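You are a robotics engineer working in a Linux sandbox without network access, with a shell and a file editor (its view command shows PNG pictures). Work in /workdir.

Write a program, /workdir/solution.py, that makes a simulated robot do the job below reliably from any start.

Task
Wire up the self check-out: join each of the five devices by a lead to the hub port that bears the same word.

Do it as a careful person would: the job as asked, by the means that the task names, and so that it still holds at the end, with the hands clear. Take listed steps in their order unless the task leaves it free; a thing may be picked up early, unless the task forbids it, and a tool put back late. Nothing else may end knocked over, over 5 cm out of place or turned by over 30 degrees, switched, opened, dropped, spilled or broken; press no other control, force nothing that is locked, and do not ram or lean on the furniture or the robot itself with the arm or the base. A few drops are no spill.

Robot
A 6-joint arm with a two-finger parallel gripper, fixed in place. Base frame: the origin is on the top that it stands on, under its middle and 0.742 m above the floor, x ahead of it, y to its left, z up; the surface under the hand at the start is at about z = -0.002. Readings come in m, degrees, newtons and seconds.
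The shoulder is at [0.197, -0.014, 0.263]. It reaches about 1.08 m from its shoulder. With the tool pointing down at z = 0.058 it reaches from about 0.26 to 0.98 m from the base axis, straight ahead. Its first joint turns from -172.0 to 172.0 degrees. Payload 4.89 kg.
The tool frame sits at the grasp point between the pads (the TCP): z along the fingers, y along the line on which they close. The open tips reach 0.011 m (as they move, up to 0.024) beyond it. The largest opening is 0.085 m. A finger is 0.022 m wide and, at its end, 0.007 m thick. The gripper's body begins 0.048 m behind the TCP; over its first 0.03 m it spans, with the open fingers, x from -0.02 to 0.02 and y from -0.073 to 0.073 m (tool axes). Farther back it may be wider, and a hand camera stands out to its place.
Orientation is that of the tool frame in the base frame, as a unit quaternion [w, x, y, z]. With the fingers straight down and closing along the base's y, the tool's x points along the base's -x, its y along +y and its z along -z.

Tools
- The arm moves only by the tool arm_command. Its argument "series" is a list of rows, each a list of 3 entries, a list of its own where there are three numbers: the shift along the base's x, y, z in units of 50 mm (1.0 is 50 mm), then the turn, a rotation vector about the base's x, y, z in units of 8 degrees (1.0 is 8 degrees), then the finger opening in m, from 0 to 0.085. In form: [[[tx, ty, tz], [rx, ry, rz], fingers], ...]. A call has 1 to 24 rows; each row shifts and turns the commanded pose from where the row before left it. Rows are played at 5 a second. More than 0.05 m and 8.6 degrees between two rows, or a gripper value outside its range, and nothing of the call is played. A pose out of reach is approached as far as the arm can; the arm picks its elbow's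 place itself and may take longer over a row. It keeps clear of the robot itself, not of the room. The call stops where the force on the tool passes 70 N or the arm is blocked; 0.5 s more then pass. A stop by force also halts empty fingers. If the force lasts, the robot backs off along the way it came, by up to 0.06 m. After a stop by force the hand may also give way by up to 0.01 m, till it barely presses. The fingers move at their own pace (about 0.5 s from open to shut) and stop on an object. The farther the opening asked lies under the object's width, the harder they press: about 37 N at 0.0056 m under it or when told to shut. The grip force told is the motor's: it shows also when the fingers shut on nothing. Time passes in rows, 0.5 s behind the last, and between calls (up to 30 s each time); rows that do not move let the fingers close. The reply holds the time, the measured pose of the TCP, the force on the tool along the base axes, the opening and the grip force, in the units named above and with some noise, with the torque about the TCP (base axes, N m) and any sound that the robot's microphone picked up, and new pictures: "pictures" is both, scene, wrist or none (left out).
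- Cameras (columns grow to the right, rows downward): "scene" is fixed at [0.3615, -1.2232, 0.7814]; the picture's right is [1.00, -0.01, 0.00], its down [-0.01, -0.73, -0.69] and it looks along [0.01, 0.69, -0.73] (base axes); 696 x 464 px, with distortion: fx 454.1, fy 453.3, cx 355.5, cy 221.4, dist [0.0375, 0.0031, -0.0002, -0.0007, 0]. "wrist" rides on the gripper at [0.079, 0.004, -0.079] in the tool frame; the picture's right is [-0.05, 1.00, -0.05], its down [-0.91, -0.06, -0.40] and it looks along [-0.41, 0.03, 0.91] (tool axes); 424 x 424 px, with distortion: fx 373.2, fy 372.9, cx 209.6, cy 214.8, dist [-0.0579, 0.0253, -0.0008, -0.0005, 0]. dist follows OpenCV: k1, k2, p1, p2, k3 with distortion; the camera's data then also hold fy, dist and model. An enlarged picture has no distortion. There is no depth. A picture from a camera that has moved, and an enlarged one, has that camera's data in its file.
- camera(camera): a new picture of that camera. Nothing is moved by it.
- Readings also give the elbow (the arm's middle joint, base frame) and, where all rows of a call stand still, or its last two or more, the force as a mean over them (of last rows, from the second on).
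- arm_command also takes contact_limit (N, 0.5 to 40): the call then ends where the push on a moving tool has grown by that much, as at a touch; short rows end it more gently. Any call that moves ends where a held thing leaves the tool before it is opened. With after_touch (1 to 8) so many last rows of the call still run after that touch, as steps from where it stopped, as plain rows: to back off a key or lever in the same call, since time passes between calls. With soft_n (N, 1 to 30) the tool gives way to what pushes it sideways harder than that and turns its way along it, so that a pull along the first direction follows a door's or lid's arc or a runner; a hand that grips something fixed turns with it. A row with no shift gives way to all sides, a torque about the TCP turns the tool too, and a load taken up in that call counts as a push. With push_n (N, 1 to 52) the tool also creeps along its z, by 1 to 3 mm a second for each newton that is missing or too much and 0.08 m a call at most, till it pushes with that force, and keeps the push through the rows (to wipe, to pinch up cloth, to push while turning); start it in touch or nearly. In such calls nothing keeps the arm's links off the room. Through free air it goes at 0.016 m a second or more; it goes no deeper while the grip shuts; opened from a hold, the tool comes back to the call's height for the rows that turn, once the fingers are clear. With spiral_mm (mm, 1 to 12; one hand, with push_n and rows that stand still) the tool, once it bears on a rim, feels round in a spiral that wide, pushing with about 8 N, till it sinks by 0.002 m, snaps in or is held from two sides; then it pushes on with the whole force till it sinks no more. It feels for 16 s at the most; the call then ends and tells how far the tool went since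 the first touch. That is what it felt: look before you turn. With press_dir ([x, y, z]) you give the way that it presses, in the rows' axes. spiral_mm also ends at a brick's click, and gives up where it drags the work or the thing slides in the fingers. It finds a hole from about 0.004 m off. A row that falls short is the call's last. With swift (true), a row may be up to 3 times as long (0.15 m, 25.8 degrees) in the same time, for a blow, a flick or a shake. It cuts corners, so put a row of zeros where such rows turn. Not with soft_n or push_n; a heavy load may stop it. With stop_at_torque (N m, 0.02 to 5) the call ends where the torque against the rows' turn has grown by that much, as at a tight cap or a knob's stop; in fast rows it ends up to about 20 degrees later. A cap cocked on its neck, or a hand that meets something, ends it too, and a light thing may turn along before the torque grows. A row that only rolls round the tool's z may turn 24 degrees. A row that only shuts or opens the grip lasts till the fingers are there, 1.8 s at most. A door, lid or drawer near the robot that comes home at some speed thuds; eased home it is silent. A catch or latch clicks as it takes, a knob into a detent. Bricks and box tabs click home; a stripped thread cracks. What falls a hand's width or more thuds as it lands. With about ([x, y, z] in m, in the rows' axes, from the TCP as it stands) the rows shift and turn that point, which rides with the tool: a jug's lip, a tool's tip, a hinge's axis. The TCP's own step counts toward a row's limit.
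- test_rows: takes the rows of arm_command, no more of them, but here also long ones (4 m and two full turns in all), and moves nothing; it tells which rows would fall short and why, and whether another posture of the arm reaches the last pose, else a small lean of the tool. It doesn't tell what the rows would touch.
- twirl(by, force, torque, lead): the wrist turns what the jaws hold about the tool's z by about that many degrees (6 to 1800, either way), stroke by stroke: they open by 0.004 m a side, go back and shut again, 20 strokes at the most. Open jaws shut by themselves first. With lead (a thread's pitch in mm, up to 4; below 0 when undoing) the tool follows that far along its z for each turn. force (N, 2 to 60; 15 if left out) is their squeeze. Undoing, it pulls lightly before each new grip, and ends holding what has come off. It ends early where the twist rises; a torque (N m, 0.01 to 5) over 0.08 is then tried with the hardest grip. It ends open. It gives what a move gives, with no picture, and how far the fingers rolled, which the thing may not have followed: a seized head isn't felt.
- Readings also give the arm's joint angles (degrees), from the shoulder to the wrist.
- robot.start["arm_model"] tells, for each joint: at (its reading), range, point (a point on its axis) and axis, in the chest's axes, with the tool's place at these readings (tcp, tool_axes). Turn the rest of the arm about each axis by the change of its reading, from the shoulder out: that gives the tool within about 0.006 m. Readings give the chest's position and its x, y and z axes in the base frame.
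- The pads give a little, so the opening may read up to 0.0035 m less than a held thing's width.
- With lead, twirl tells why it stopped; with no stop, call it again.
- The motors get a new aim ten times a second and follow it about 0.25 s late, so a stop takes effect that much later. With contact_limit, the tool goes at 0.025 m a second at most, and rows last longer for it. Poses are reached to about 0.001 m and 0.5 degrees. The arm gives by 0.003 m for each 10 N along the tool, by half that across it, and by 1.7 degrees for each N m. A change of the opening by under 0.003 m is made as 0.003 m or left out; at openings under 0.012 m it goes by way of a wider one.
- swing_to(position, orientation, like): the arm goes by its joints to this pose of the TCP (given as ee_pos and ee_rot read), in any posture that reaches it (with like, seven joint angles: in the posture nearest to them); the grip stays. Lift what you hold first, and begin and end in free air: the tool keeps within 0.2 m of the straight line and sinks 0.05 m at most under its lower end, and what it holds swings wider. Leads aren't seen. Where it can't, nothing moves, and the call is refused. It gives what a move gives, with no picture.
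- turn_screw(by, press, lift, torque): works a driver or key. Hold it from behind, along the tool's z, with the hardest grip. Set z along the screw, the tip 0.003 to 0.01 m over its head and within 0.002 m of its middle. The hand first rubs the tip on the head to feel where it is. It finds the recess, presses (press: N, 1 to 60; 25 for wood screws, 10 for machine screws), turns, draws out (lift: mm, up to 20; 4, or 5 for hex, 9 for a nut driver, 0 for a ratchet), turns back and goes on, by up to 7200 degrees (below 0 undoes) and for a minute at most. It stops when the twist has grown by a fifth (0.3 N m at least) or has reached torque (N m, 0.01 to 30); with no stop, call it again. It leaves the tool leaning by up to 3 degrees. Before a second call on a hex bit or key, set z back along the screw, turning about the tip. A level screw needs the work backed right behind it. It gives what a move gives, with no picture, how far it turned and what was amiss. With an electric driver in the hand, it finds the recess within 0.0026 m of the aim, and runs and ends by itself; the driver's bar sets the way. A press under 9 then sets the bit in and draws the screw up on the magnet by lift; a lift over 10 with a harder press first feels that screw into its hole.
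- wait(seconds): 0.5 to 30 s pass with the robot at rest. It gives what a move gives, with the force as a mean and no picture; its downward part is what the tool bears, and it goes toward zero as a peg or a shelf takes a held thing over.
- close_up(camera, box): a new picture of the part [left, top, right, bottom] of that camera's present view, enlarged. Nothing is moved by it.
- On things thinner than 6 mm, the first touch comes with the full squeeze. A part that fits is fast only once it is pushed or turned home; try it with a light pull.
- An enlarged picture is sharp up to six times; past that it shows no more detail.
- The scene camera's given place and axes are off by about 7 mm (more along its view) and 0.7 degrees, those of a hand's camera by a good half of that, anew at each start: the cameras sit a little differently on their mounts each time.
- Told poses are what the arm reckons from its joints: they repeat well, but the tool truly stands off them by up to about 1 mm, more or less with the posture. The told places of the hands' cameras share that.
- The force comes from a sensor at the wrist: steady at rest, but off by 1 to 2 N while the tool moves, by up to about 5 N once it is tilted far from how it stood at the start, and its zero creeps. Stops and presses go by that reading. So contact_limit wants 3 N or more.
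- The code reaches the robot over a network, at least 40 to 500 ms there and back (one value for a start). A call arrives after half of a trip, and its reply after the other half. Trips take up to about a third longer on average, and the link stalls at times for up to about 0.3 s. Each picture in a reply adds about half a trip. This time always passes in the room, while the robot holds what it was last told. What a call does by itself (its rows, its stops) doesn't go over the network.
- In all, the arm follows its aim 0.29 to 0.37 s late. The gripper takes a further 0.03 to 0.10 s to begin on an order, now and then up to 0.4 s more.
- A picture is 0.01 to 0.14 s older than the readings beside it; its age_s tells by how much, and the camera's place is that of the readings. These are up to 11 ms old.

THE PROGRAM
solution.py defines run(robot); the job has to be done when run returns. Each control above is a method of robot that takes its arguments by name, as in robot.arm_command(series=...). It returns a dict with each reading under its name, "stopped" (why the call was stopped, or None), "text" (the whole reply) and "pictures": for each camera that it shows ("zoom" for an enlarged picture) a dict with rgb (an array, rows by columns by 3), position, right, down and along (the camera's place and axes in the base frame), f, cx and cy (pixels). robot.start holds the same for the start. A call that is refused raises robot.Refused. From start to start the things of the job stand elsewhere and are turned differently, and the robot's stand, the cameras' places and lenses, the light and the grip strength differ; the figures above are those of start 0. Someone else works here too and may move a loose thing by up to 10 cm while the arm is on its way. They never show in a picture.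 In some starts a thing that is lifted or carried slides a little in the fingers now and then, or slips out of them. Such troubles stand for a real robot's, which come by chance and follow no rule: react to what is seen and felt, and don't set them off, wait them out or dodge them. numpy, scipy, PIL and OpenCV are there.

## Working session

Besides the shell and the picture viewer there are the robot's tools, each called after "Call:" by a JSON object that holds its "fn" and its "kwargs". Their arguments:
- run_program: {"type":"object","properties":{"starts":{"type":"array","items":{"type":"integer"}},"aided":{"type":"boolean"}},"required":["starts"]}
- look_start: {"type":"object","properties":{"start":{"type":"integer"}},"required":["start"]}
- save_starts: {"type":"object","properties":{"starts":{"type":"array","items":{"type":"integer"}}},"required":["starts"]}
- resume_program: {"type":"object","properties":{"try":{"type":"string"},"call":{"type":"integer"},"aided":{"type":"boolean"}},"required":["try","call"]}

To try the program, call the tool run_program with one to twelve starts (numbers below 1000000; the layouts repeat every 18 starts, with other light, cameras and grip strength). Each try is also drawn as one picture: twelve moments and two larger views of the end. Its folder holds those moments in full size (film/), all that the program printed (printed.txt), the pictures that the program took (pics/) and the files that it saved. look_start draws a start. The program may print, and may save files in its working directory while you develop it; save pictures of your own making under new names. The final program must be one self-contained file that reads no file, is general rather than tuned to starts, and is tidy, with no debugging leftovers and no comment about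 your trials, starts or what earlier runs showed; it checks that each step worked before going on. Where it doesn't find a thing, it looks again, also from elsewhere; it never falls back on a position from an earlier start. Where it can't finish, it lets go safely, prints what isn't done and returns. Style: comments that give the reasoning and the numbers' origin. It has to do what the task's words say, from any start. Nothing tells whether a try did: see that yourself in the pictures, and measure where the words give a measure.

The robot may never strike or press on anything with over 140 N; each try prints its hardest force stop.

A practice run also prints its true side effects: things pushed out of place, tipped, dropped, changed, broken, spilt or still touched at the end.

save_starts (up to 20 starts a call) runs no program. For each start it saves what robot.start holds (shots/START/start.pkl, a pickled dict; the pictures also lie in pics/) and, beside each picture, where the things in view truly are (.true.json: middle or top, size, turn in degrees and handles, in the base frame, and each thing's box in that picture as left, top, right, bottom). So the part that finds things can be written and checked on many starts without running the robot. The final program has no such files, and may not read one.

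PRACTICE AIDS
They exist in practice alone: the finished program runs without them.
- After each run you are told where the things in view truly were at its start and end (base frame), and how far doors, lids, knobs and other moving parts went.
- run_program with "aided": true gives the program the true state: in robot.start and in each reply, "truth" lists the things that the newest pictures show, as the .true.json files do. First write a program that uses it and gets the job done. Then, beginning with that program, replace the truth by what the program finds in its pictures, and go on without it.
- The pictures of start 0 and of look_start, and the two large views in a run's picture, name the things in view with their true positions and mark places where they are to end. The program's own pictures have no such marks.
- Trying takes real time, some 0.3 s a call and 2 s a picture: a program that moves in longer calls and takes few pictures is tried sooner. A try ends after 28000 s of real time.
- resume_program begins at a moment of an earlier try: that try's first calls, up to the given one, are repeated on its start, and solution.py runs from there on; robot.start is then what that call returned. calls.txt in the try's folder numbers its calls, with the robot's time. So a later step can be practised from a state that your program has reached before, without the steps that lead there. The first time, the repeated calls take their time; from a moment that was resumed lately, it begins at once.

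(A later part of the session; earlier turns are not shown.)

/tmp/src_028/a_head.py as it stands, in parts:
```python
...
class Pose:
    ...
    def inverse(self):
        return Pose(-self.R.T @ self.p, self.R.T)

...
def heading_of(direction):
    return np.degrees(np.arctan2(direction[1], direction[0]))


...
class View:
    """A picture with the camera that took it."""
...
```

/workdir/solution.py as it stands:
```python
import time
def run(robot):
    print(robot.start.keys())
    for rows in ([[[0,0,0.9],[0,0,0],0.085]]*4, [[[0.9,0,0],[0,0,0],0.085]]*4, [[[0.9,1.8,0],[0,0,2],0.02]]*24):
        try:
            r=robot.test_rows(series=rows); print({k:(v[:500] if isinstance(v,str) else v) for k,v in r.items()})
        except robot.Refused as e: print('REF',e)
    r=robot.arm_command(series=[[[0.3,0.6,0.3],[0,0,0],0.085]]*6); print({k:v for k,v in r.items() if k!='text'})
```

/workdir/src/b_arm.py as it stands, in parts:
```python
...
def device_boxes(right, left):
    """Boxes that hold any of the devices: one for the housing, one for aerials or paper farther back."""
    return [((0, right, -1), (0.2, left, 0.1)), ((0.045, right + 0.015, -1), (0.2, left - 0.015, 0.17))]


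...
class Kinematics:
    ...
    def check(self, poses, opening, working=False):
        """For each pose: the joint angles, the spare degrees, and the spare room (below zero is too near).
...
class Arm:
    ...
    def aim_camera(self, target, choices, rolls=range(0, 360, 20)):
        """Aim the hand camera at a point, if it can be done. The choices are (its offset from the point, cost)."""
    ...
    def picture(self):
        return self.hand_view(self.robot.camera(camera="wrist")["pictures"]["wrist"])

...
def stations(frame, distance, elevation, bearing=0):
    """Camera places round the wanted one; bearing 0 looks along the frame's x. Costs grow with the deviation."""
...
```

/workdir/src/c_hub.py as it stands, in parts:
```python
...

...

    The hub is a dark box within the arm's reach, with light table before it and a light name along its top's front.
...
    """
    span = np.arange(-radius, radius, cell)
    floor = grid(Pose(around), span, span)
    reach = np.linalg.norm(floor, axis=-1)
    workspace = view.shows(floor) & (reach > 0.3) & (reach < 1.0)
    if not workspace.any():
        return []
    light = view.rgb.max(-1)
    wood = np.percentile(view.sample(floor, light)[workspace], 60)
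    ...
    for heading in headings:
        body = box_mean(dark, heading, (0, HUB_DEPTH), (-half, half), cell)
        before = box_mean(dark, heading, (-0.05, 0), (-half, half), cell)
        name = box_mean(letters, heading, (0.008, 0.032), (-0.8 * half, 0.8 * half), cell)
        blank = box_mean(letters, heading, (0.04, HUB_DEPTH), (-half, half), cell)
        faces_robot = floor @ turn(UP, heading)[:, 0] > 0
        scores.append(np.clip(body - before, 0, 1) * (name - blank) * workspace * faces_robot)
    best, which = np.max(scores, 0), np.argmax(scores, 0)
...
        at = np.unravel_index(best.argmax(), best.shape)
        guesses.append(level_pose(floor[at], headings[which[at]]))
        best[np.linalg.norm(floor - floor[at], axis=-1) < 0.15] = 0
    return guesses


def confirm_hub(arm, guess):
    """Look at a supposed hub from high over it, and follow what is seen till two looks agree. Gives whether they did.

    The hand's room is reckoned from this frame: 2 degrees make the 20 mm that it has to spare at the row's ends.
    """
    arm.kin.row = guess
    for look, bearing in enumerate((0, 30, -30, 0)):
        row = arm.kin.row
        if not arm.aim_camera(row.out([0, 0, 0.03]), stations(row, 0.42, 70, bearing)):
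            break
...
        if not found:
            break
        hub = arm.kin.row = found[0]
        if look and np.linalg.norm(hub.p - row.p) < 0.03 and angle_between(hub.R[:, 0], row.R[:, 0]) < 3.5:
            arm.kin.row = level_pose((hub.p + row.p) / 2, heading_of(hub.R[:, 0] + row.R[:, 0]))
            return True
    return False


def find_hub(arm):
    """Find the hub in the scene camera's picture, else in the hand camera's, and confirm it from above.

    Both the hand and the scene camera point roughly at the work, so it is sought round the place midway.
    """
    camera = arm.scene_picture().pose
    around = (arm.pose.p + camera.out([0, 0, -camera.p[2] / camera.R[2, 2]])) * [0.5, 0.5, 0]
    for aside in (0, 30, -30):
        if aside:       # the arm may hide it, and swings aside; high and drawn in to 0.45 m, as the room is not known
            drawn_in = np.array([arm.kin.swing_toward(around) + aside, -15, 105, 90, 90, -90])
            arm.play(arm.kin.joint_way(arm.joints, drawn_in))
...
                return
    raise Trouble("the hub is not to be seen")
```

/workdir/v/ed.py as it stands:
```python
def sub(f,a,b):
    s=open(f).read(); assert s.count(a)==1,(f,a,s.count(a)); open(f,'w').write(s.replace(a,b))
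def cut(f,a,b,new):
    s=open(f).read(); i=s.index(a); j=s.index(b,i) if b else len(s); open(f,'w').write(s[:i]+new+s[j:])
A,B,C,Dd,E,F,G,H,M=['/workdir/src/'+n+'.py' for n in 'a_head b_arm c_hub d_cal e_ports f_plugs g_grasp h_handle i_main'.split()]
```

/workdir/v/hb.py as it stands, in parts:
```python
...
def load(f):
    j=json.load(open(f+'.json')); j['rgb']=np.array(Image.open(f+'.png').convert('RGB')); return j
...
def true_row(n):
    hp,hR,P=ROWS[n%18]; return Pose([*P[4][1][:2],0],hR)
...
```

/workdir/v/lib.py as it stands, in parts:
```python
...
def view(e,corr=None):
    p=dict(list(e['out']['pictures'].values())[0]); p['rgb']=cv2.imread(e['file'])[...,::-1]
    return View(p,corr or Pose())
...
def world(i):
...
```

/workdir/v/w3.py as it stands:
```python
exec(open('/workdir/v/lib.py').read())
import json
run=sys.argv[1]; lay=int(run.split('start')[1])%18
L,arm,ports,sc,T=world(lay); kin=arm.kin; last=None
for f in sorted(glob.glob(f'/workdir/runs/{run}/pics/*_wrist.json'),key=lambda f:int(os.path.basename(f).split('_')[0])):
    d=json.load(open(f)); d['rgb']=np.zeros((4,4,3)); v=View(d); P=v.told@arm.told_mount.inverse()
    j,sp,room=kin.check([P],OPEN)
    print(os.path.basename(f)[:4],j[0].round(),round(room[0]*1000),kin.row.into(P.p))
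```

View /workdir/v/a.png

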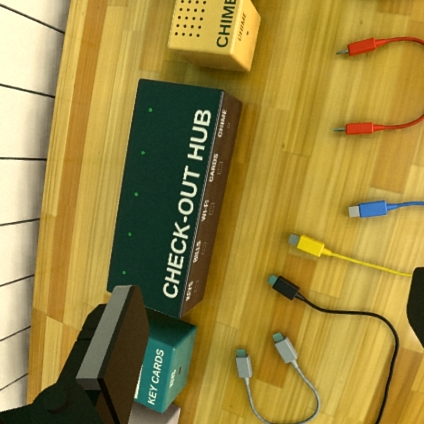

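```bash
cd /workdir && export OMP_NUM_THREADS=1 && python3 - <<'EOF'
exec(open('v/ed.py').read())
sub(C,'''def hub_guesses(view, around, radius, cell, headings):
    """Likely frames of the hub's front foot (x into the hub), the best first.

    The hub is a dark box within the arm's reach, with light table before it and a light name along its top's front.
    """''','''def hub_guesses(view, around, radius, cell, headings, least):
    """Likely frames of the hub's front foot (x into the hub): the best, if it scores enough, and its close rivals.

    The hub is a dark box within the arm's reach, with light table before it and a light name along its top's front.
    It scores about 0.5 from above, and as little as 0.1 from afar. Other things score 0.25 at most.
    """''')
sub(C,'''    guesses = []
    for _ in range(3):
        at = np.unravel_index(best.argmax(), best.shape)
        if best[at] < 0.05:
            break
''','''    guesses, least = [], max(least, 0.7 * best.max())
    while len(guesses) < 3 and best.max() >= least:
        at = np.unravel_index(best.argmax(), best.shape)
''')
sub(C,'''        found = hub_guesses(arm.picture(), row.p, 0.25, 0.003, heading_of(row.R[:, 0]) + np.arange(-60, 61))''','''        found = hub_guesses(arm.picture(), row.p, 0.25, 0.003, heading_of(row.R[:, 0]) + np.arange(-60, 61), 0.15)''')
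sub(C,'''        for view in (arm.scene_picture, arm.picture):
            if any(confirm_hub(arm, guess) for guess in hub_guesses(view(), around, 0.6, 0.005, np.arange(0, 360, 4))):
                return
''','''        for picture, least in ((arm.scene_picture, 0.05), (arm.picture, 0.25)):
            guesses = hub_guesses(picture(), around, 0.6, 0.005, np.arange(0, 360, 4), least)
            if any(confirm_hub(arm, guess) for guess in guesses):
                return
''')
EOF
awk 'length>120 {print FILENAME": "FNR}' src/*.py; cat > v/w5.py <<'EOF'
exec(open('/workdir/v/hb.py').read())
ld=load; exec(open('v/lib.py').read().split('\n',2)[2]); import time; L,arm,*_=world(0); load=ld; kin=arm.kin
C={}
for f in sorted(glob.glob('runs/0*/pics/000_wrist.json')+glob.glob('shots/*/pics/000_wrist.json')):
    n=int(f.split('/')[1].split('start')[-1].split('_')[0]); C.setdefault(n,f[:-5])
kin.housings=device_boxes(-.55,.55); kin.table=0; arm.reaches=lambda *a:True; R=[]
for n,f in sorted(C.items()):
    arm.pose=View(load(f)).told@arm.told_mount.inverse(); arm.pose.R=np.round(arm.pose.R) if abs(arm.pose.R[1,1])>.99 else arm.pose.R; kin.row=true_row(n); j,sp,room=kin.check([arm.pose],OPEN); arm.joints=j[0]; W=[]
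    def play(poses,opening=None,**o): W.append(poses); arm.pose=poses[-1]; return {'stopped':None}
    arm.play=play
    ok=arm.aim_camera(kin.row.out([0,0,.03]),stations(kin.row,.42,70,0))
    if not ok or j[0,0]<-105 or room[0]<0.01 or len(W)>1:
        print(n,ok,j[0].round(),round(sp[0]),round(room[0]*1000))
        for w in W: jj,_,r=kin.check(w,OPEN); print('     ',len(w),jj[:4,:3].round().astype(int).tolist(),(r*1000).round().astype(int)[:12])
EOF
python3 v/w5.py
```

```text
9 True [-52.  11.  93. 104.  90. -52.] 70 -18
      2 [[-53, 10, 94], [-54, 9, 96]] [-8  2]
      9 [[-58, 9, 96], [-62, 9, 96], [-65, 8, 96], [-69, 8, 96]] [28 55 79 79 78 77 69 62 62]
11 True [-104.   12.   88.  100.   90. -104.] 66 9
      9 [[-100, 11, 89], [-96, 11, 90], [-92, 10, 92], [-89, 9, 93]] [20 31 41 51 60 69 77 76 76]
15 True [-114.   13.  100.  113.   90. -114.] 56 -24
      4 [[-113, 13, 97], [-113, 13, 94], [-113, 13, 91], [-112, 14, 88]] [-22 -20 -18 -15]
      11 [[-108, 12, 90], [-104, 11, 92], [-100, 10, 94], [-96, 9, 96]] [-3 10 22 34 45 55 64 72 78 77 77]
27 True [-119.   44.   59.  103.   90. -119.] 47 -2
      2 [[-118, 46, 55], [-118, 48, 51]] [ 9 20]
      14 [[-115, 45, 55], [-113, 42, 58], [-110, 38, 62], [-108, 35, 66]] [15 11  9  8 10 13 19 27 38 43 50 60]
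33 True [-119.   38.   55.   99.   83. -123.] 43 -24
      2 [[-118, 41, 50], [-118, 44, 44]] [-12   2]
      16 [[-115, 42, 47], [-112, 40, 51], [-110, 37, 54], [-107, 35, 58]] [ 2  5  8 12 17 23 29 36 44 52 59 67]
36 True [-112.   40.   56.   99.   88. -121.] 44 4
      16 [[-109, 38, 58], [-106, 36, 60], [-103, 34, 62], [-100, 33, 65]] [10 17 25 32 40 48 55 62 70 77 78 77]
45 True [-115.   45.   49.   94.   90. -115.] 37 16
      13 [[-112, 42, 53], [-109, 39, 57], [-107, 35, 61], [-104, 32, 65]] [13 12 12 14 17 22 29 37 45 50 56 62]
54 True [-110.    7.  107.  114.   90. -110.] 57 -11
      8 [[-110, 6, 105], [-110, 6, 103], [-110, 6, 100], [-110, 5, 98]] [-10 -10  -9  -9  -8  -8  -8  -8]
      11 [[-104, 6, 89], [-99, 5, 91], [-95, 5, 93], [-90, 5, 96]] [ 7 21 34 48 60 70 78 79 79 79 79]
81 True [-113.   12.  102.  114.   90. -113.] 57 -21
      3 [[-112, 12, 100], [-112, 13, 97], [-111, 14, 94]] [-19 -16 -13]
      8 [[-108, 11, 96], [-105, 9, 98], [-101, 7, 101], [-98, 5, 103]] [-4  6 16 26 40 53 64 64]
116 True [-112.   12.  100.  112.   90. -112.] 58 -17
      4 [[-111, 12, 97], [-111, 12, 94], [-111, 13, 91], [-110, 13, 88]] [-16 -14 -12  -9]
      11 [[-106, 12, 90], [-101, 12, 92], [-97, 11, 94], [-93, 10, 96]] [ 4 17 29 41 52 62 71 78 78 78 78]
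123 True [-110.   13.  100.  113.   90. -110.] 60 -12
      8 [[-110, 12, 98], [-110, 12, 96], [-110, 12, 93], [-110, 12, 91]] [-11 -10 -10  -9  -8  -7  -6  -4]
      10 [[-105, 11, 82], [-101, 10, 85], [-98, 9, 88], [-94, 8, 91]] [ 7 18 29 40 49 60 69 78 77 77]
138 True [-108.    7.   98.  105.   90. -108.] 62 -6
      2 [[-108, 9, 96], [-107, 11, 94]] [-5 -2]
      9 [[-103, 10, 95], [-99, 10, 95], [-95, 9, 96], [-91, 8, 97]] [12 25 37 47 56 65 73 76 76]
1801 True [-123.   44.   28.   76.   87. -131.] 16 -12
      2 [[-123, 46, 23], [-124, 49, 17]] [-6  3]
      20 [[-120, 49, 17], [-117, 49, 17], [-114, 49, 17], [-110, 49, 17]] [12 22 33 45 57 70 82 76 70 65 60 57]
7214 True [-122.   58.    0.   58.   90. -122.] -12 44
      2 [[-123, 55, 5], [-124, 49, 14]] [30  4]
      15 [[-121, 47, 19], [-118, 45, 24], [-115, 42, 29], [-112, 40, 33]] [ 4  4  6 10 14 19 24 30 36 43 49 55]
13511 True [-119.   45.   56.  101.   90. -119.] 44 5
      16 [[-116, 43, 58], [-113, 41, 61], [-110, 38, 64], [-107, 36, 66]] [ 5  6  9 12 17 22 28 34 42 49 57 65]
500004 True [-107.   -2.  116.  115.   90. -107.] 48 0
      11 [[-103, -2, 116], [-98, -2, 117], [-94, -2, 117], [-90, -2, 117]] [12 24 36 47 59 66 74 81 83 84 84]
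500005 True [-115.   44.   54.   97.   90. -115.] 42 10
      13 [[-112, 41, 57], [-109, 38, 61], [-106, 35, 65], [-103, 32, 68]] [10 11 13 17 22 28 36 43 52 60 65 71]
500006 True [-96.  15.  93. 108.  90. -96.] 70 1
      14 [[-90, 15, 93], [-85, 16, 93], [-79, 16, 93], [-74, 17, 93]] [13 27 44 65 66 63 58 52 46 40 34 29]
500022 True [-107.   12.  100.  112.   90. -107.] 63 0
      11 [[-102, 12, 100], [-98, 11, 100], [-93, 11, 100], [-88, 10, 100]] [16 28 40 51 62 72 77 77 77 76 76]
500036 True [-123.   50.   15.   65.   90. -123.] 3 11
      15 [[-120, 48, 20], [-117, 46, 25], [-114, 43, 29], [-111, 41, 34]] [10 10 11 14 17 22 27 32 38 44 50 56]
```

```bash
cd /workdir; export OMP_NUM_THREADS=1; d=runs/033_start1809; awk '{c=substr($4,1,2); if($1>=110) {printf "%s", (c=="ca"? " |"$1"C": (c=="cl"? "z": (c=="sw"? "S":"a")))}; p=$2}' $d/calls.txt; echo; python3 v/w3.py 033_start1809 | tail -n +12 | awk '{printf "%s\n",$0}' | cut -c1-90 | head -60; cat v/un.py
```

```text
zazazazazazazazazazazazzazzazazaaza |145Czzzzzzza |154Czzzzza |161Czzza |166Cza |169Czza |173CzaSaazaaaaaaaaaaSa |192Czza |196Cza |199Ca |201Cza |204Ca |206Czza |210Ca |212Ca |214Ca |216Ca |218Ca |220Ca |222Ca |224Ca |226Caa |229Ca |231Czzzza |237CzzaSaazaaaaaazaaaaaaaaaaaaaaaaaaaaaaSa |276Czzzzaazaaaaazaaaaaaaaaaaaaaaaaa |308Czzaazaaaaaazaaaaaaaaaaaaaaaaaaaaaaaaa |346Czzzaazaaaaaazaaaaaaaaaaaaaaaaaaaaaaaaaa |386Czzaazaaaaaazaaaaaaaaaaaaaaaaaaaaaaaaaa |425Czzaazaaaaaazaaaaaaaaaaazaaaaaaaaaaaaaaaaaaaaa |471Czzaazaaaaaazaaaaaaaaaaaaaaaaaaaaaa |506Czzaazaaaaaazaaaaaaaaaaaaaaaaaaaaaa |541Czaazaaaaaazaaaaaaaaaaaaaaaaaaaaaaaazazazazazazazazazazazazazazaza |607Czza |611Czza |615Ca |617Czaazaaaaaaaaaaa |633Czaazaaaaaazaaaaaaaaaazaaaaaaaaaaaaazaaaaaaaaaaaaaaaaaaaaaaaaaaaaaaaaaaaaaaaaaaaa |714Czazazaza |723Cza |726Czza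 |730Ca |732Ca |734Ca |736Ca |738Ca |740Ca |742Cza |745Ca |747Cza |750Cza |753Ca |755Cza |758Cza |761Cza |764Ca |766Ca |768Ca |770Ca |772Ca |774Ca |776Ca |778Cazazazazazazazazazaza |800Czazazaza |809Cza |812Cza |815Czaazaaaaaaaaaazaaaaaaa |838Czaazaaaaaazaaaaaaaaaaazaaaaaaaaaaaazaaaaaaaaaazaaaaaaaaaaaaaaaaaaaaaaaaazazazazazazazazazazazaza
028_ [-100.   29.  108.  128.   81.  -66.] 15 [-0.167 -0.077  0.105]
173_ [-102.    9.  114.   99.   80.   11.] 14 [-0.152  0.059  0.22 ]
183_ [-102.   29.   87.   95.   72.   30.] 17 [-0.163 -0.122  0.219]
191_ [-101.   53.   47.   85.   66.   52.] 94 [-0.17  -0.315  0.218]
197_ [-93. -28. 142.  92.  92. -18.] 28 [-0.123  0.312  0.222]
201_ [-95.   5. 116.  99.  92. -19.] 33 [-0.155  0.095  0.227]
205_ [-46.  -9. 146. 122.  98. -28.] 8 [-0.008  0.38   0.142]
228_ [-78.   6. 138. 141. 108. -81.] 59 [-0.111  0.136  0.141]
232_ [-66. -30. 144. 101. 103. -49.] 40 [-0.09   0.339  0.225]
235_ [-75.  -8. 132. 112. 104. -58.] 59 [-0.089  0.189  0.225]
238_ [-11. -39. 147.  93. 104. -31.] 6 [-0.086  0.527  0.225]
241_ [-96. -29. 157. 113.  85. -85.] 5 [-0.102  0.322  0.142]
243_ [-102.    3.  150.  142.   74.  -90.] 6 [-0.098  0.19   0.097]
248_ [-68. -18. 154. 107.  87. -66.] 2 [-0.064  0.432  0.131]
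250_ [-40.  -7. 150. 110. 126. -55.] 17 [-0.121  0.368  0.158]
252_ [-61.  10. 136. 119. 131. -55.] 7 [-0.12   0.204  0.156]
254_ [-20.  -7. 147.  94. 106. -17.] 18 [-0.119  0.504  0.156]
257_ [-74.  23. 122.  95. 100. -59.] 0 [-0.08   0.245  0.106]
259_ [-76.  30. 105.  92. 104. -81.] 7 [-0.077  0.105  0.115]
261_ [-67.  12. 141. 102.  95. -55.] 0 [-0.08   0.394  0.106]
263_ [ -2.   2. 156. 131. 129.  11.] 9 [-0.077  0.454  0.117]
266_ [-56.  -3. 156. 155. 118.   8.] 5 [-0.074  0.268  0.138]
269_ [ 17.  -9. 150. 115. 108.  62.] 27 [-0.086  0.582  0.135]
271_ [-86.  16. 104. 100.  96. -30.] 57 [-0.109  0.018  0.223]
278_ [-83.  24. 107. 111.  95. -27.] 40 [-0.08   0.012  0.139]
320_ [ -60.    9.  140.  157.  108. -105.] 10 [0.006 0.156 0.141]
354_ [-94.   4. 137. 118.  76.  19.] 11 [-0.07   0.186  0.135]
394_ [ -77.   41.   85.  131.  107. -101.] 1 [-0.029 -0.206  0.141]
436_ [ -83.   42.   84.  133.  107. -108.] 55 [-0.099 -0.241  0.142]
477_ [-77.  27. 104. 121. 105. -60.] 42 [-0.055 -0.042  0.142]
525_ [ -84.   23.  120.  158.  103. -129.] 56 [-0.112 -0.068  0.142]
562_ [ -74.   27.  113.  151.  105. -119.] 16 [-0.018 -0.074  0.142]
598_ [ -87.   63.   48.  134.   89. -170.] 13 [-0.075 -0.444  0.139]
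666_ [-48. -40. 157. 112.  97. -51.] 10 [-0.057  0.434  0.168]
670_ [-12.  -4. 131.  99. 112. -53.] 10 [0.032 0.462 0.211]
674_ [-72.   2. 123. 121. 107. -76.] 62 [-0.06   0.097  0.231]
676_ [-56. -11. 151. 130. 105. -59.] 19 [-0.053  0.325  0.141]
693_ [-72.  12. 133. 149. 108. -96.] 37 [-0.055  0.088  0.141]
776_ [ -80.   -3.  135.  146.  104. -125.] 69 [-0.096  0.075  0.225]
785_ [ -73.  -26.  150.  136.  106. -118.] 58 [-0.095  0.225  0.224]
788_ [ -82.   15.  114.  144.  104. -127.] 65 [-0.096 -0.076  0.225]
792_ [-102.   10.  133.  140.   73. -106.] 15 [-0.128  0.047  0.138]
794_ [-102.    4.  149.  142.   74.  -90.] 5 [-0.098  0.182  0.097]
796_ [-100.   24.  117.  146.   70. -120.] 19 [-0.131 -0.089  0.136]
798_ [ -78.    9.  146.  175.  120. -173.] 56 [-0.152  0.09   0.172]
800_ [ -62.   -3.  157.  159.  131. -132.] 11 [-0.138  0.235  0.165]
802_ [ -77.   27.  120.  163.  127. -151.] 50 [-0.139 -0.066  0.165]
804_ [ -88.   24.  105.  112.   93. -170.] 56 [-0.11  -0.017  0.145]
807_ [ -88.    8.  129.  119.   93. -170.] 50 [-0.11   0.131  0.143]
810_ [ -88.   41.   77.  101.   94. -171.] 45 [-0.111 -0.168  0.144]
813_ [-60.  33. 152. 212. 130. -68.] 7 [-0.077  0.146  0.117]
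816_ [-62.  -6. 156. 157. 115. -28.] 16 [-0.085  0.251  0.144]
818_ [-81.  21. 127. 168. 105. -26.] 43 [-0.098 -0.034  0.141]
821_ [-74. -27. 142.  98.  99. -37.] 51 [-0.096  0.32   0.225]
824_ [-13. -40. 148.  93. 104. -33.] 2 [-0.086  0.52   0.224]
827_ [-96. -26. 156. 115.  85. -85.] 13 [-0.102  0.314  0.141]
829_ [-68. -16. 153. 107.  88. -67.] 6 [-0.064  0.425  0.13 ]
831_ [-41.  -6. 150. 112. 126. -56.] 17 [-0.122  0.361  0.157]
833_ [-13.  -8. 148.  95. 108. -31.] 15 [-0.123  0.512  0.157]
835_ [-72.  18. 126. 100. 101. -77.] 5 [-0.076  0.249  0.116]
# close views (camera near the table) of an unaided run
import sys,glob,cv2,numpy as np,os,json
ims=[]
for r in sys.argv[2:]:
    d='/workdir/runs/'+r; S=int(sys.argv[1])
    fs=sorted(glob.glob(d+'/pics/*.png'),key=lambda f:int(os.path.basename(f).split('_')[0]))
    for f in fs:
        j=json.load(open(f[:-4]+'.json'))
        if j['position'][2]<0.17 and 'zoom' in f and int(os.path.basename(f).split('_')[0])>60 or f in fs[-13:-10]:
            im=cv2.resize((255*(cv2.imread(f)/255)**0.7).astype(np.uint8),(S,S),interpolation=cv2.INTER_AREA); cv2.putText(im,os.path.basename(f)[:3],(2,14),0,0.5,(255,0,255),2); ims.append(im)
n=1600//S; ims+=[ims[0]*0]*(-len(ims)%n)
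cv2.imwrite('/workdir/v/a.png',np.vstack([np.hstack(ims[k:k+n]) for k in range(0,len(ims),n)]))
```

```bash
cd /workdir && cat src/*.py > solution.py && wc -l solution.py && python3 -c "import solution" && ls
```

```text
1883 solution.py
dev
pics
runs
shots
solution.py
src
start0
v
```

```bash
cd /workdir && cat src/a_head.py src/b_arm.py
```

```text
"""Wire up the self check-out: join each of the five devices to the hub port that bears the same word.

1. Find the hub, and calibrate the hand camera and the table's height on the wood grain.
2. Measure the ten ports by crossing lines of sight, and pair them by their kind and the word over them.
3. Find the plugs by colour and outline. Take each where it lies, or first lay it down at a better place,
   and push it into its port by feel till it snaps home.
4. Look at every port. What is not home is pressed home, or is done again in the next round.

Lengths are in metres, angles in degrees and forces in newtons, unless told otherwise. The sizes of the hand, the hub,
the ports and the plugs are nominal ones, from the robot's description or measured in pictures. All places are
found anew with the cameras.
"""
import copy
import functools
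import itertools
from collections import namedtuple

import cv2
import numpy as np
from scipy import ndimage, optimize, spatial
from scipy.spatial.transform import Rotation

UP = np.array([0.0, 0.0, 1.0])
MM = 0.001


# ---------------------------------------------------------------- geometry

def unit(v):
    v = np.asarray(v, float)
    return v / np.linalg.norm(v, axis=-1, keepdims=True)


def turn(axis, degrees):
    """Rotation matrix of so many degrees about an axis."""
    return Rotation.from_rotvec(unit(axis) * np.radians(degrees)).as_matrix()


def from_rotvec(v):
    return Rotation.from_rotvec(v).as_matrix()


def to_rotvec(rot):
    return Rotation.from_matrix(rot).as_rotvec()


def angle_between(a, b):
    return np.degrees(np.arccos(np.clip(unit(a) @ unit(b), -1, 1)))


class Pose:
    """A frame: its origin p and its axes, the columns of R."""

    def __init__(self, p=(0, 0, 0), rot=np.eye(3)):
        self.p, self.R = np.array(p, float), np.array(rot, float)

    def __matmul__(self, other):
        return Pose(self.p + self.R @ other.p, self.R @ other.R)

    def inverse(self):
        return Pose(-self.R.T @ self.p, self.R.T)

    def out(self, points):
        """Points given in this frame, told in its parent frame."""
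        return np.asarray(points, float) @ self.R.T + self.p

    def into(self, points):
        """Points given in the parent frame, told in this one."""
        return (np.asarray(points, float) - self.p) @ self.R

    def shifted(self, by):
        return Pose(self.p + by, self.R)


def level_pose(p, heading):
    """A frame with z up whose x points along the heading (degrees)."""
    return Pose(p, turn(UP, heading))


def heading_of(direction):
    return np.degrees(np.arctan2(direction[1], direction[0]))


def pose_of(reply):
    w, x, y, z = reply["ee_rot"]
    return Pose(reply["ee_pos"], Rotation.from_quat([x, y, z, w]).as_matrix())


def grid(frame, first, second, axes=(0, 1)):
    """Base-frame points of a grid laid along two axes of a frame."""
    return (frame.p + np.asarray(first)[:, None, None] * frame.R[:, axes[0]]
            + np.asarray(second)[None, :, None] * frame.R[:, axes[1]])


class View:
    """A picture with the camera that took it."""

    def __init__(self, picture, correction=Pose()):
        self.rgb = picture["rgb"].astype(np.float32)
        self.focal = np.array([picture["f"], picture.get("fy", picture["f"])])
        self.centre = np.array([picture["cx"], picture["cy"]])
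        self.dist = np.array(picture.get("dist", np.zeros(5)), float)
        axes = np.column_stack([picture[k] for k in ("right", "down", "along")])
        self.told = Pose(picture["position"], Rotation.from_matrix(axes).as_matrix())
        self.pose = self.told @ correction
        self.fingers = np.zeros(self.rgb.shape[:2], np.uint8)

    def project(self, points):
        """Pixels (column, row) of points; far outside for those not in front of the lens."""
        local = self.pose.into(points)
        depth = np.maximum(local[..., 2], 1e-6)
        x, y = local[..., 0] / depth, local[..., 1] / depth
        k1, k2, p1, p2, k3 = self.dist
        r2 = np.minimum(x * x + y * y, 1.2)     # the lens model holds inside the picture only
        gain = 1 + r2 * (k1 + r2 * (k2 + r2 * k3))
        x, y = np.clip(x, -9, 9), np.clip(y, -9, 9)
        bent = np.stack([x * gain + 2 * p1 * x * y + p2 * (r2 + 2 * x * x),
                         y * gain + 2 * p2 * x * y + p1 * (r2 + 2 * y * y)], -1)
        return bent * self.focal + self.centre

    def local_rays(self, pixels):
        """Unit directions of pixels in the camera's own frame."""
        flat = (np.reshape(pixels, (-1, 1, 2)) - self.centre) / self.focal
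        flat = cv2.undistortPoints(flat, np.eye(3), self.dist)[:, 0]
        return unit(np.column_stack([flat, np.ones(len(flat))]))

    def shows(self, points, margin=0):
        pixels = self.project(points)
        size = np.array(self.rgb.shape[1::-1])
        return np.all((pixels >= margin) & (pixels <= size - 1 - margin), -1)

    def sees(self, points):
        """Which of a 2-D array of points are in the picture and not where the fingers are."""
        return self.shows(points, 3) & (self.sample(points, self.fingers) == 0)

    def sample(self, points, image=None):
        """The picture (or an image made from it) at a 2-D array of points."""
        return cv2.remap(self.rgb if image is None else image,
                         self.project(points).astype(np.float32), None,
                         cv2.INTER_LINEAR, borderMode=cv2.BORDER_REPLICATE)


# ---------------------------------------------------------------- the arm

OPEN = 0.085
MOST_ROWS = 24          # in one call
TIP = 0.024             # how far the nearly shut fingers reach beyond the TCP
LEAD_ROOM = 0.04        # the empty hand travels at least this far over the table, clear of the leads
PAD_HALF = 0.011        # half a finger's width
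PLATE = ((-0.14, -0.215, -1), (0.153, 0.14, 0.105))      # corners of the block that the robot stands on
POST = (-0.1, -0.146)   # the post on that block
BY_POST = -100          # from this angle of the first joint on, the forearm is near the post; 12 more, and it is behind
DOWN = np.diag([-1.0, 1.0, -1.0])       # the tool in a level frame: fingers down, closing along y, the camera behind


class Trouble(Exception):
    """A step did not work."""


class OutOfReach(Trouble):
    """The arm cannot get to a pose. It has touched nothing."""


def box_distance(points, low, high):
    """Distance of points from an axis-parallel box, below zero inside it."""
    beyond = np.maximum(np.asarray(low) - points, points - np.asarray(high))
    return np.linalg.norm(np.maximum(beyond, 0), axis=-1) + np.minimum(beyond.max(-1), 0)


def device_boxes(right, left):
    """Boxes that hold any of the devices: one for the housing, one for aerials or paper farther back."""
    return [((0, right, -1), (0.2, left, 0.1)), ((0.045, right + 0.015, -1), (0.2, left - 0.015, 0.17))]


def hand_outline(opening):
    """Balls (x, y, z, radius in the tool frame) at the hand's corners. The pads may come 4 mm nearer than the rest."""
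    gap = opening / 2
    corners = [(PAD_HALF, gap + 0.007, TIP, -0.004), (0.014, gap + 0.028, -0.018, 0), (0.02, gap + 0.01, -0.035, 0),
               (0.008, 0.068, -0.065, 0.005)]
    balls = [(a * x, b * y, z, r) for x, y, z, r in corners for a in (-1, 1) for b in (-1, 1)]
    balls += [(-0.054, y, z, 0) for y in (-0.018, 0.018) for z in (-0.083, -0.122)]
    return np.array(balls + [(0.086, 0, -0.097, 0.025), (0, 0, -0.125, 0.04), (0, 0, -0.18, 0.042)])


class Kinematics:
    """Closed-form joint angles of the arm, elbow up, and its clearance.

    The wrist has two postures: it sets the hand off from the forearm's end outward (1) or inward (-1).
    """

    def __init__(self, start):
        model = start["arm_model"]
        point = np.array(model["point"]) + start["chest position"]
        across = np.array(model["axis"][1])
        self.pivot = point[0]
        self.upper_side, self.fore_side, self.wrist_side = (point[[1, 3, 5]] - point[0]) @ across
        self.upper = np.linalg.norm(np.cross(point[3] - point[1], across))
        self.fore = np.linalg.norm(point[4] - point[3])
        self.wrist, self.hand = np.abs(np.array(model["axis"][5:]) @ np.subtract(model["tcp"], model["point"][5]))
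        self.ranges = np.delete(np.array(model["range"]), 2, 0)
        self.posture = 1
        self.table = 0.0
        self.row = None         # frame at the foot of the housings' fronts: x into them, y along them to the left
        self.housings = device_boxes(-0.55, 0.55)

    def in_posture(self, posture):
        other = copy.copy(self)
        other.posture = posture
        return other

    def solve(self, p, rot):
        """For n tool poses: the joint angles, the degrees left to the nearest limit, the links as balls."""
        z = rot[:, :, 2]
        centre = p - self.hand * z - self.pivot
        radius = np.hypot(centre[:, 0], centre[:, 1])
        swing = np.arctan2(centre[:, 1], centre[:, 0]) - np.arcsin(np.minimum(self.wrist_side / radius, 1))
        ahead = np.stack([np.cos(swing), np.sin(swing), 0 * swing], -1)
        across = np.cross(UP, ahead)
        sideways = np.sum(z * across, -1)
        outward = unit(np.cross(z, across))
        axis = self.posture * outward
        end = centre - self.wrist * axis
        out, high = np.sum(end * ahead, -1), end[:, 2]
        cosine = (out ** 2 + high ** 2 - self.upper ** 2 - self.fore ** 2) / (2 * self.upper * self.fore)
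        bend = np.arccos(np.clip(cosine, -1, 1))
        lift = np.arctan2(out, high) - np.arctan2(self.fore * np.sin(bend), self.upper + self.fore * np.cos(bend))
        nod = lift + bend + np.arctan2(outward[:, 2], np.sum(outward * ahead, -1)) - np.pi * (self.posture < 0)
        roll = np.arctan2(np.sum(rot[:, :, 1] * axis, -1), -np.sum(rot[:, :, 0] * axis, -1))
        joints = np.degrees(np.stack([swing, lift, bend, nod, self.posture * np.arccos(sideways), roll], -1))
        spare = np.minimum(joints - self.ranges[:, 0], self.ranges[:, 1] - joints).min(-1)
        # Near its three singular postures the arm follows badly: those count as limits too.
        spare = np.min([spare, joints[:, 2] - 12, 70 - np.abs(np.abs(joints[:, 4]) - 90),
                        (radius - self.wrist_side - 0.03) * 500], 0)

        elbow = self.upper * (np.sin(lift)[:, None] * ahead + np.cos(lift)[:, None] * UP)
        forearm_end = end + (self.fore_side - self.wrist_side) * across
        forearm_start = elbow + self.fore_side * across
        upper_arm = [self.upper_side * across + k * elbow for k in np.linspace(0, 1, 7)]
        forearm = [forearm_start + k * (forearm_end - forearm_start) for k in np.linspace(0, 1, 7)]
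        return joints, spare, np.stack(upper_arm + forearm + [end, centre], 1) + self.pivot

    def forward(self, joints):
        """Tool places and axes for n sets of joint angles."""
        swing, lift, bend, nod, tilt, roll = np.radians(joints).T[..., None]
        ahead = np.hstack([np.cos(swing), np.sin(swing), 0 * swing])
        across = np.cross(UP, ahead)

        def leaning(angle):
            return np.sin(angle) * ahead + np.cos(angle) * UP
        axis = leaning(lift + bend - nod + np.pi / 2)
        z = np.sin(tilt) * np.cross(across, axis) + np.cos(tilt) * across
        x = -np.cos(roll) * axis - np.sin(roll) * np.cross(z, axis)
        p = (self.pivot + self.wrist_side * across + self.upper * leaning(lift) + self.fore * leaning(lift + bend)
             + self.wrist * axis + self.hand * z)
        return p, np.stack([x, np.cross(z, x), z], -1)

    def swing_toward(self, point):
        return self.solve(point[None], DOWN[None])[0][0, 0]

    def joint_way(self, start, goal):
        """Tool poses while all joints turn evenly, each within a row's 0.05 m and 8.6 degrees of the last."""
        count = 1
        while True:
            p, rot = self.forward(np.linspace(start, goal, count + 1))
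            spins = np.linalg.norm(to_rotvec(rot[1:] @ rot[:-1].swapaxes(1, 2)), axis=1)
            longest = max(np.linalg.norm(np.diff(p, axis=0), axis=1).max() / 0.048, np.degrees(spins.max()) / 8.3,
                          np.abs(goal - start).max() / count / 12)
            if longest <= 1:
                return [Pose(*pair) for pair in zip(p[1:], rot[1:])]
            count = int(count * longest) + 1

    def check(self, poses, opening, working=False):
        """For each pose: the joint angles, the spare degrees, and the spare room (below zero is too near).

        A travelling hand keeps 20 mm from the room and stays over the leads. A working one may come within 4 mm.
        """
        p, rot = np.array([pose.p for pose in poses]), np.array([pose.R for pose in poses])
        joints, spare, links = self.solve(p, rot)
        outline = hand_outline(opening)
        hand = p[:, None] + np.einsum("nij,kj->nki", rot, outline[:, :3])
        balls = np.concatenate([hand, links[:, 7:]], 1)

        room = [balls[..., 2] - self.table - (0 if working else LEAD_ROOM)]
        if self.row is not None:
            local = self.row.into(balls)
            room += [box_distance(local, *box) for box in self.housings] + [0.27 - local[..., 0]]     # and the wall
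        room = np.min(room, 0) - np.concatenate([outline[:, 3], [0.065] * 9]) - (0.004 if working else 0.02)

        # The robot's own parts, as large as test_rows shows that it takes them, and 8 mm more.
        stand = np.min([box_distance(balls, *PLATE),
                        np.linalg.norm(balls[..., :2] - POST, axis=-1) - 0.035,
                        box_distance(balls, self.pivot - 0.2 * UP, self.pivot) - 0.07], 0)      # the arm's foot
        stand -= np.concatenate([outline[:, 3], [0.077] * 7, [0.06] * 2])
        limbs = np.linalg.norm(hand[:, :, None] - links[:, None, :14], axis=-1)
        limbs -= outline[:, 3, None] + np.repeat([0.085, 0.043], 7)
        return joints, spare, np.min([room.min(1), stand.min(1) - 0.008, limbs.min((1, 2)) - 0.008], 0)

    def workable(self, poses, opening=0.024):
        """Can the arm work through these poses, without its wrist flipping round between two of them?"""
        joints, spare, room = self.check(poses, opening, working=True)
        return spare.min() > 2 and room.min() > 0 and np.abs(np.diff(joints, axis=0)).max(initial=0) < 60

    def clear_of(self, pose, opening):
        """The nearest pose to a working one from which the hand may travel."""
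        shifts = sorted(itertools.product((0, -0.02, -0.04), (0, -0.03, 0.03), (0, 0.02, 0.04, 0.07, 0.1, 0.14)),
                        key=np.linalg.norm)
        poses = [pose.shifted(self.row.R @ by) for by in shifts]
        _, spare, room = self.check(poses, opening)
        return poses[np.argmax(np.minimum(room, 0) + np.minimum(spare - 2, 0))]

    def ways(self, start, goal, opening):
        """Clear ways by the joints, the shortest first: direct, then with shoulder and elbow raised, or off the post.

        They should have about as much room as their ends. Failing that, they may use 7 mm of the least margin, 8 mm.
        """
        ends, _, at_ends = self.check([start, goal], opening)
        lifts = ((0, 0), (4, 0), (4, 8), (12, 0), (0, 20), (12, 15), (-10, 35), (25, 10), (10, 40))
        for least, (shoulder, elbow) in itertools.product((np.clip(at_ends.min() - 0.003, -0.007, 0), -0.007), lifts):
            raised = ends - [0, shoulder, elbow, shoulder + elbow, 0, 0]
            routes = [[raised.mean(0)]] + [raised] * (shoulder + elbow > 0)
            if raised[:, 0].min() < BY_POST:
                routes.append(np.maximum(raised, [BY_POST] + [-np.inf] * 5))
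            for stops in ([ends[0], *route, ends[1]] for route in routes):
                way = [pose for pair in zip(stops, stops[1:]) for pose in self.joint_way(*pair)]
                if self.check(way, opening)[2].min() > least:
                    yield way


def straight(start, goal, step=0.04, degrees=7.5):
    """Poses along the straight way, without the start."""
    spin = to_rotvec(goal.R @ start.R.T)
    count = int(max(np.linalg.norm(goal.p - start.p) / step, np.degrees(np.linalg.norm(spin)) / degrees)) + 1
    parts = np.arange(1, count + 1)[:, None] / count
    return [Pose(p, rot @ start.R) for p, rot in zip(start.p + parts * (goal.p - start.p), from_rotvec(parts * spin))]


def through(poses, **pace):
    """Poses along straight ways from the first pose through the others."""
    return [pose for a, b in zip(poses, poses[1:]) for pose in straight(a, b, **pace)]


class Arm:
    """Moves the robot and takes its pictures."""

    def __init__(self, robot):
        self.robot = robot
        self.kin = Kinematics(robot.start)
        self.snaps = 0
        self.note(robot.start)
        self.opening = min(self.width, OPEN)
        self.correction = Pose()
        self.lens = View(robot.camera(camera="wrist")["pictures"]["wrist"])
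        self.told_mount = self.pose.inverse() @ self.lens.told

    def note(self, reply):
        self.pose = pose_of(reply)
        self.force = np.array(reply["ft_force"])
        self.width = reply["grip_width"]
        self.snaps += "snap" in reply.get("text", "").partition("heard:")[2]
        self.joints = np.delete(np.array(reply["joint angles"]), 2)     # the third of the seven told is fixed
        self.kin.posture = np.sign(self.joints[4])
        return reply

    def call(self, control, **arguments):
        try:
            return control(**arguments)
        except self.robot.Refused as refusal:
            raise Trouble(f"the robot refuses a call: {refusal}") from refusal

    @property
    def mount(self):
        return self.told_mount @ self.correction

    def miss(self, pose):
        """How far the tool is from a pose: in mm or in degrees, whichever is more."""
        left = self.pose.inverse() @ pose
        return max(np.linalg.norm(left.p) / MM, np.degrees(np.linalg.norm(to_rotvec(left.R))))

    def rows(self, poses, opening):
        return [[((b.p - a.p) / 0.05).tolist(), (np.degrees(to_rotvec(b.R @ a.R.T)) / 8).tolist(), float(opening)]
                for a, b in zip([self.pose] + poses, poses)]

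    def play(self, poses, opening=None, **options):
        """Run through the poses, a row for each. Rows are steps, so none may follow a stop or a row that fell short."""
        self.opening = self.opening if opening is None else opening
        rows = self.rows(poses, self.opening)
        for part in (slice(first, first + MOST_ROWS) for first in range(0, len(rows), MOST_ROWS)):
            reply = self.note(self.call(self.robot.arm_command, series=rows[part], **options))
            if reply["stopped"] or self.miss(poses[part][-1]) > 6:
                break
        return reply

    def line(self, goal, step=0.04, **options):
        return self.play(straight(self.pose, goal, step), **options)

    def shift(self, by, step=0.04, **options):
        return self.line(self.pose.shifted(by), step, **options)

    def grip(self, opening):
        return self.play([self.pose], opening)

    def resting_force(self):
        self.play([self.pose] * 2)
        return self.force

    def settle_at(self, goal):
        """Take out the millimetre by which a long move misses."""
        for _ in range(2):
            if self.miss(goal) > 0.25:
                self.line(goal)

    def reaches(self, way, opening):
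        """Does the robot find that it can follow a way? A long one is tested in longer rows."""
        poses = way[::-1 - len(way) // MOST_ROWS][::-1]
        return "short by" not in self.call(self.robot.test_rows, series=self.rows(poses, opening))["text"]

    def way_to(self, goal, opening):
        """A clear way for the empty hand: of the first few, one that the robot passes too, if there is one."""
        doubtful = []
        for way in itertools.islice(self.kin.ways(self.pose, goal, opening), 6):
            if self.reaches(way, opening):
                return way
            doubtful.append(way)
        if not doubtful:
            raise OutOfReach("no clear way")
        return doubtful[0]

    def go_to(self, goal, opening):
        """Travel with the empty hand. Out of tight places and into them it goes straight and slowly."""
        wider = max(opening, self.opening)
        start, end = self.kin.clear_of(self.pose, wider), self.kin.clear_of(goal, opening)
        if np.any(start.p != self.pose.p):
            self.line(start, 0.02)
        way = self.way_to(end, opening) + [end]         # the row that stands still lets the arm come to rest
        if np.any(end.p != goal.p):
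            way += straight(end, goal, 0.015) + [goal]
        if self.play(way, opening)["stopped"]:
            raise Trouble("the arm met something on its way")
        if self.miss(goal) > 6:
            raise OutOfReach("the arm fell short")

    def set_posture(self, posture):
        """Turn the wrist over if need be, high over the table before the hub, at a pose that both postures reach."""
        if posture != self.kin.posture:
            swing = self.kin.swing_toward(self.kin.row.out([-0.1, 0, 0]))
            pose = Pose(*(part[0] for part in self.kin.forward([[swing, 20, 105, 150, 90, -90]])))
            self.go_to(pose, self.opening)
            joints = self.kin.in_posture(posture).check([pose], 0)[0][0]
            self.note(self.call(self.robot.swing_to, position=pose.p.tolist(), like=np.insert(joints, 2, 0).tolist(),
                                orientation=np.roll(Rotation.from_matrix(pose.R).as_quat(), 1).tolist()))
            if posture != self.kin.posture:
                raise Trouble("the wrist did not turn over")

    def aim_camera(self, target, choices, rolls=range(0, 360, 20)):
        """Aim the hand camera at a point, if it can be done. The choices are (its offset from the point, cost)."""
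        poses, costs = [], []
        hand = self.mount.inverse()
        spins = [Pose(rot=turn(UP, roll)) @ hand for roll in rolls]
        for offset, cost in choices:
            along = -unit(offset)
            right = unit(np.cross(self.kin.row.R[:, 0] + 0.5 * UP, along))
            camera = Pose(target + offset, np.column_stack([right, np.cross(along, right), along]))
            poses += [camera @ spin for spin in spins]
            costs += [cost] * len(spins)
        joints, spare, clearance = self.kin.check(poses, OPEN)
        travel = np.abs(joints - self.joints)
        shut_in = joints[:, 0] < BY_POST - 12       # from there few ways lead back to the work
        costs = np.array(costs) + (travel.max(1) + travel.mean(1)) / 200 + 9 * shut_in
        downward = np.array([pose.R[2, 2] < -0.3 for pose in poses])
        usable = np.flatnonzero((spare > 4) & (clearance > 0) & downward)
        for index in usable[np.argsort(costs[usable])][:8]:
            try:
                self.go_to(poses[index], OPEN)
                return True
            except OutOfReach:
                continue
        return False

    def scene_picture(self):
        return View(self.robot.camera(camera="scene")["pictures"]["scene"])

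    def hand_view(self, picture):
        """A picture of the hand camera, with the fingers marked in it."""
        view = View(picture, self.correction)
        tip = np.interp(self.width, (0.02, 0.05, OPEN), (TIP, 0.021, 0.011))
        for side in (-1, 1):
            corners = [(x, side * (self.width / 2 + y), z) for x in (-PAD_HALF, PAD_HALF)
                       for y, z in ((0, tip), (0.007, tip), (0.013, tip - 0.006), (0, -0.03), (0.03, -0.02))]
            cv2.fillConvexPoly(view.fingers, cv2.convexHull(view.project(self.pose.out(corners)).astype(np.int32)), 255)
        view.fingers = ndimage.maximum_filter(view.fingers, 2 * int(view.focal[0] / 200) + 1)       # 0.6 mm more
        return view

    def picture(self):
        return self.hand_view(self.robot.camera(camera="wrist")["pictures"]["wrist"])

    def close_up(self, target, width):
        """An enlarged picture of about so many metres round a point."""
        self.lens.pose = self.pose @ self.mount
        size = self.lens.rgb.shape[0]
        half = int(np.clip(self.lens.focal[0] * width / 2 / self.lens.pose.into(target)[2], size / 12, size / 2))
        u, v = np.clip(self.lens.project(target), half, size - half).astype(int).tolist()
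        reply = self.call(self.robot.close_up, camera="wrist", box=[u - half, v - half, u + half, v + half])
        return self.hand_view(reply["pictures"]["zoom"])


def stations(frame, distance, elevation, bearing=0):
    """Camera places round the wanted one; bearing 0 looks along the frame's x. Costs grow with the deviation."""
    def offset(rise, side):
        return frame.R @ turn(UP, side) @ [-np.cos(np.radians(rise)), 0, np.sin(np.radians(rise))]
    wanted = offset(elevation, bearing)
    found = []
    for rise, side, stretch in itertools.product((-30, -20, -10, 0, 10, 20), (0, -15, 15, -30, 30, -60, 60, -90, 90),
                                                 (1, 0.8, 1.25, 1.6)):
        direction = offset(elevation + rise, bearing + side)
        found.append((direction * distance * stretch, angle_between(direction, wanted) / 15 + 2 * abs(stretch - 1)))
    return found
```

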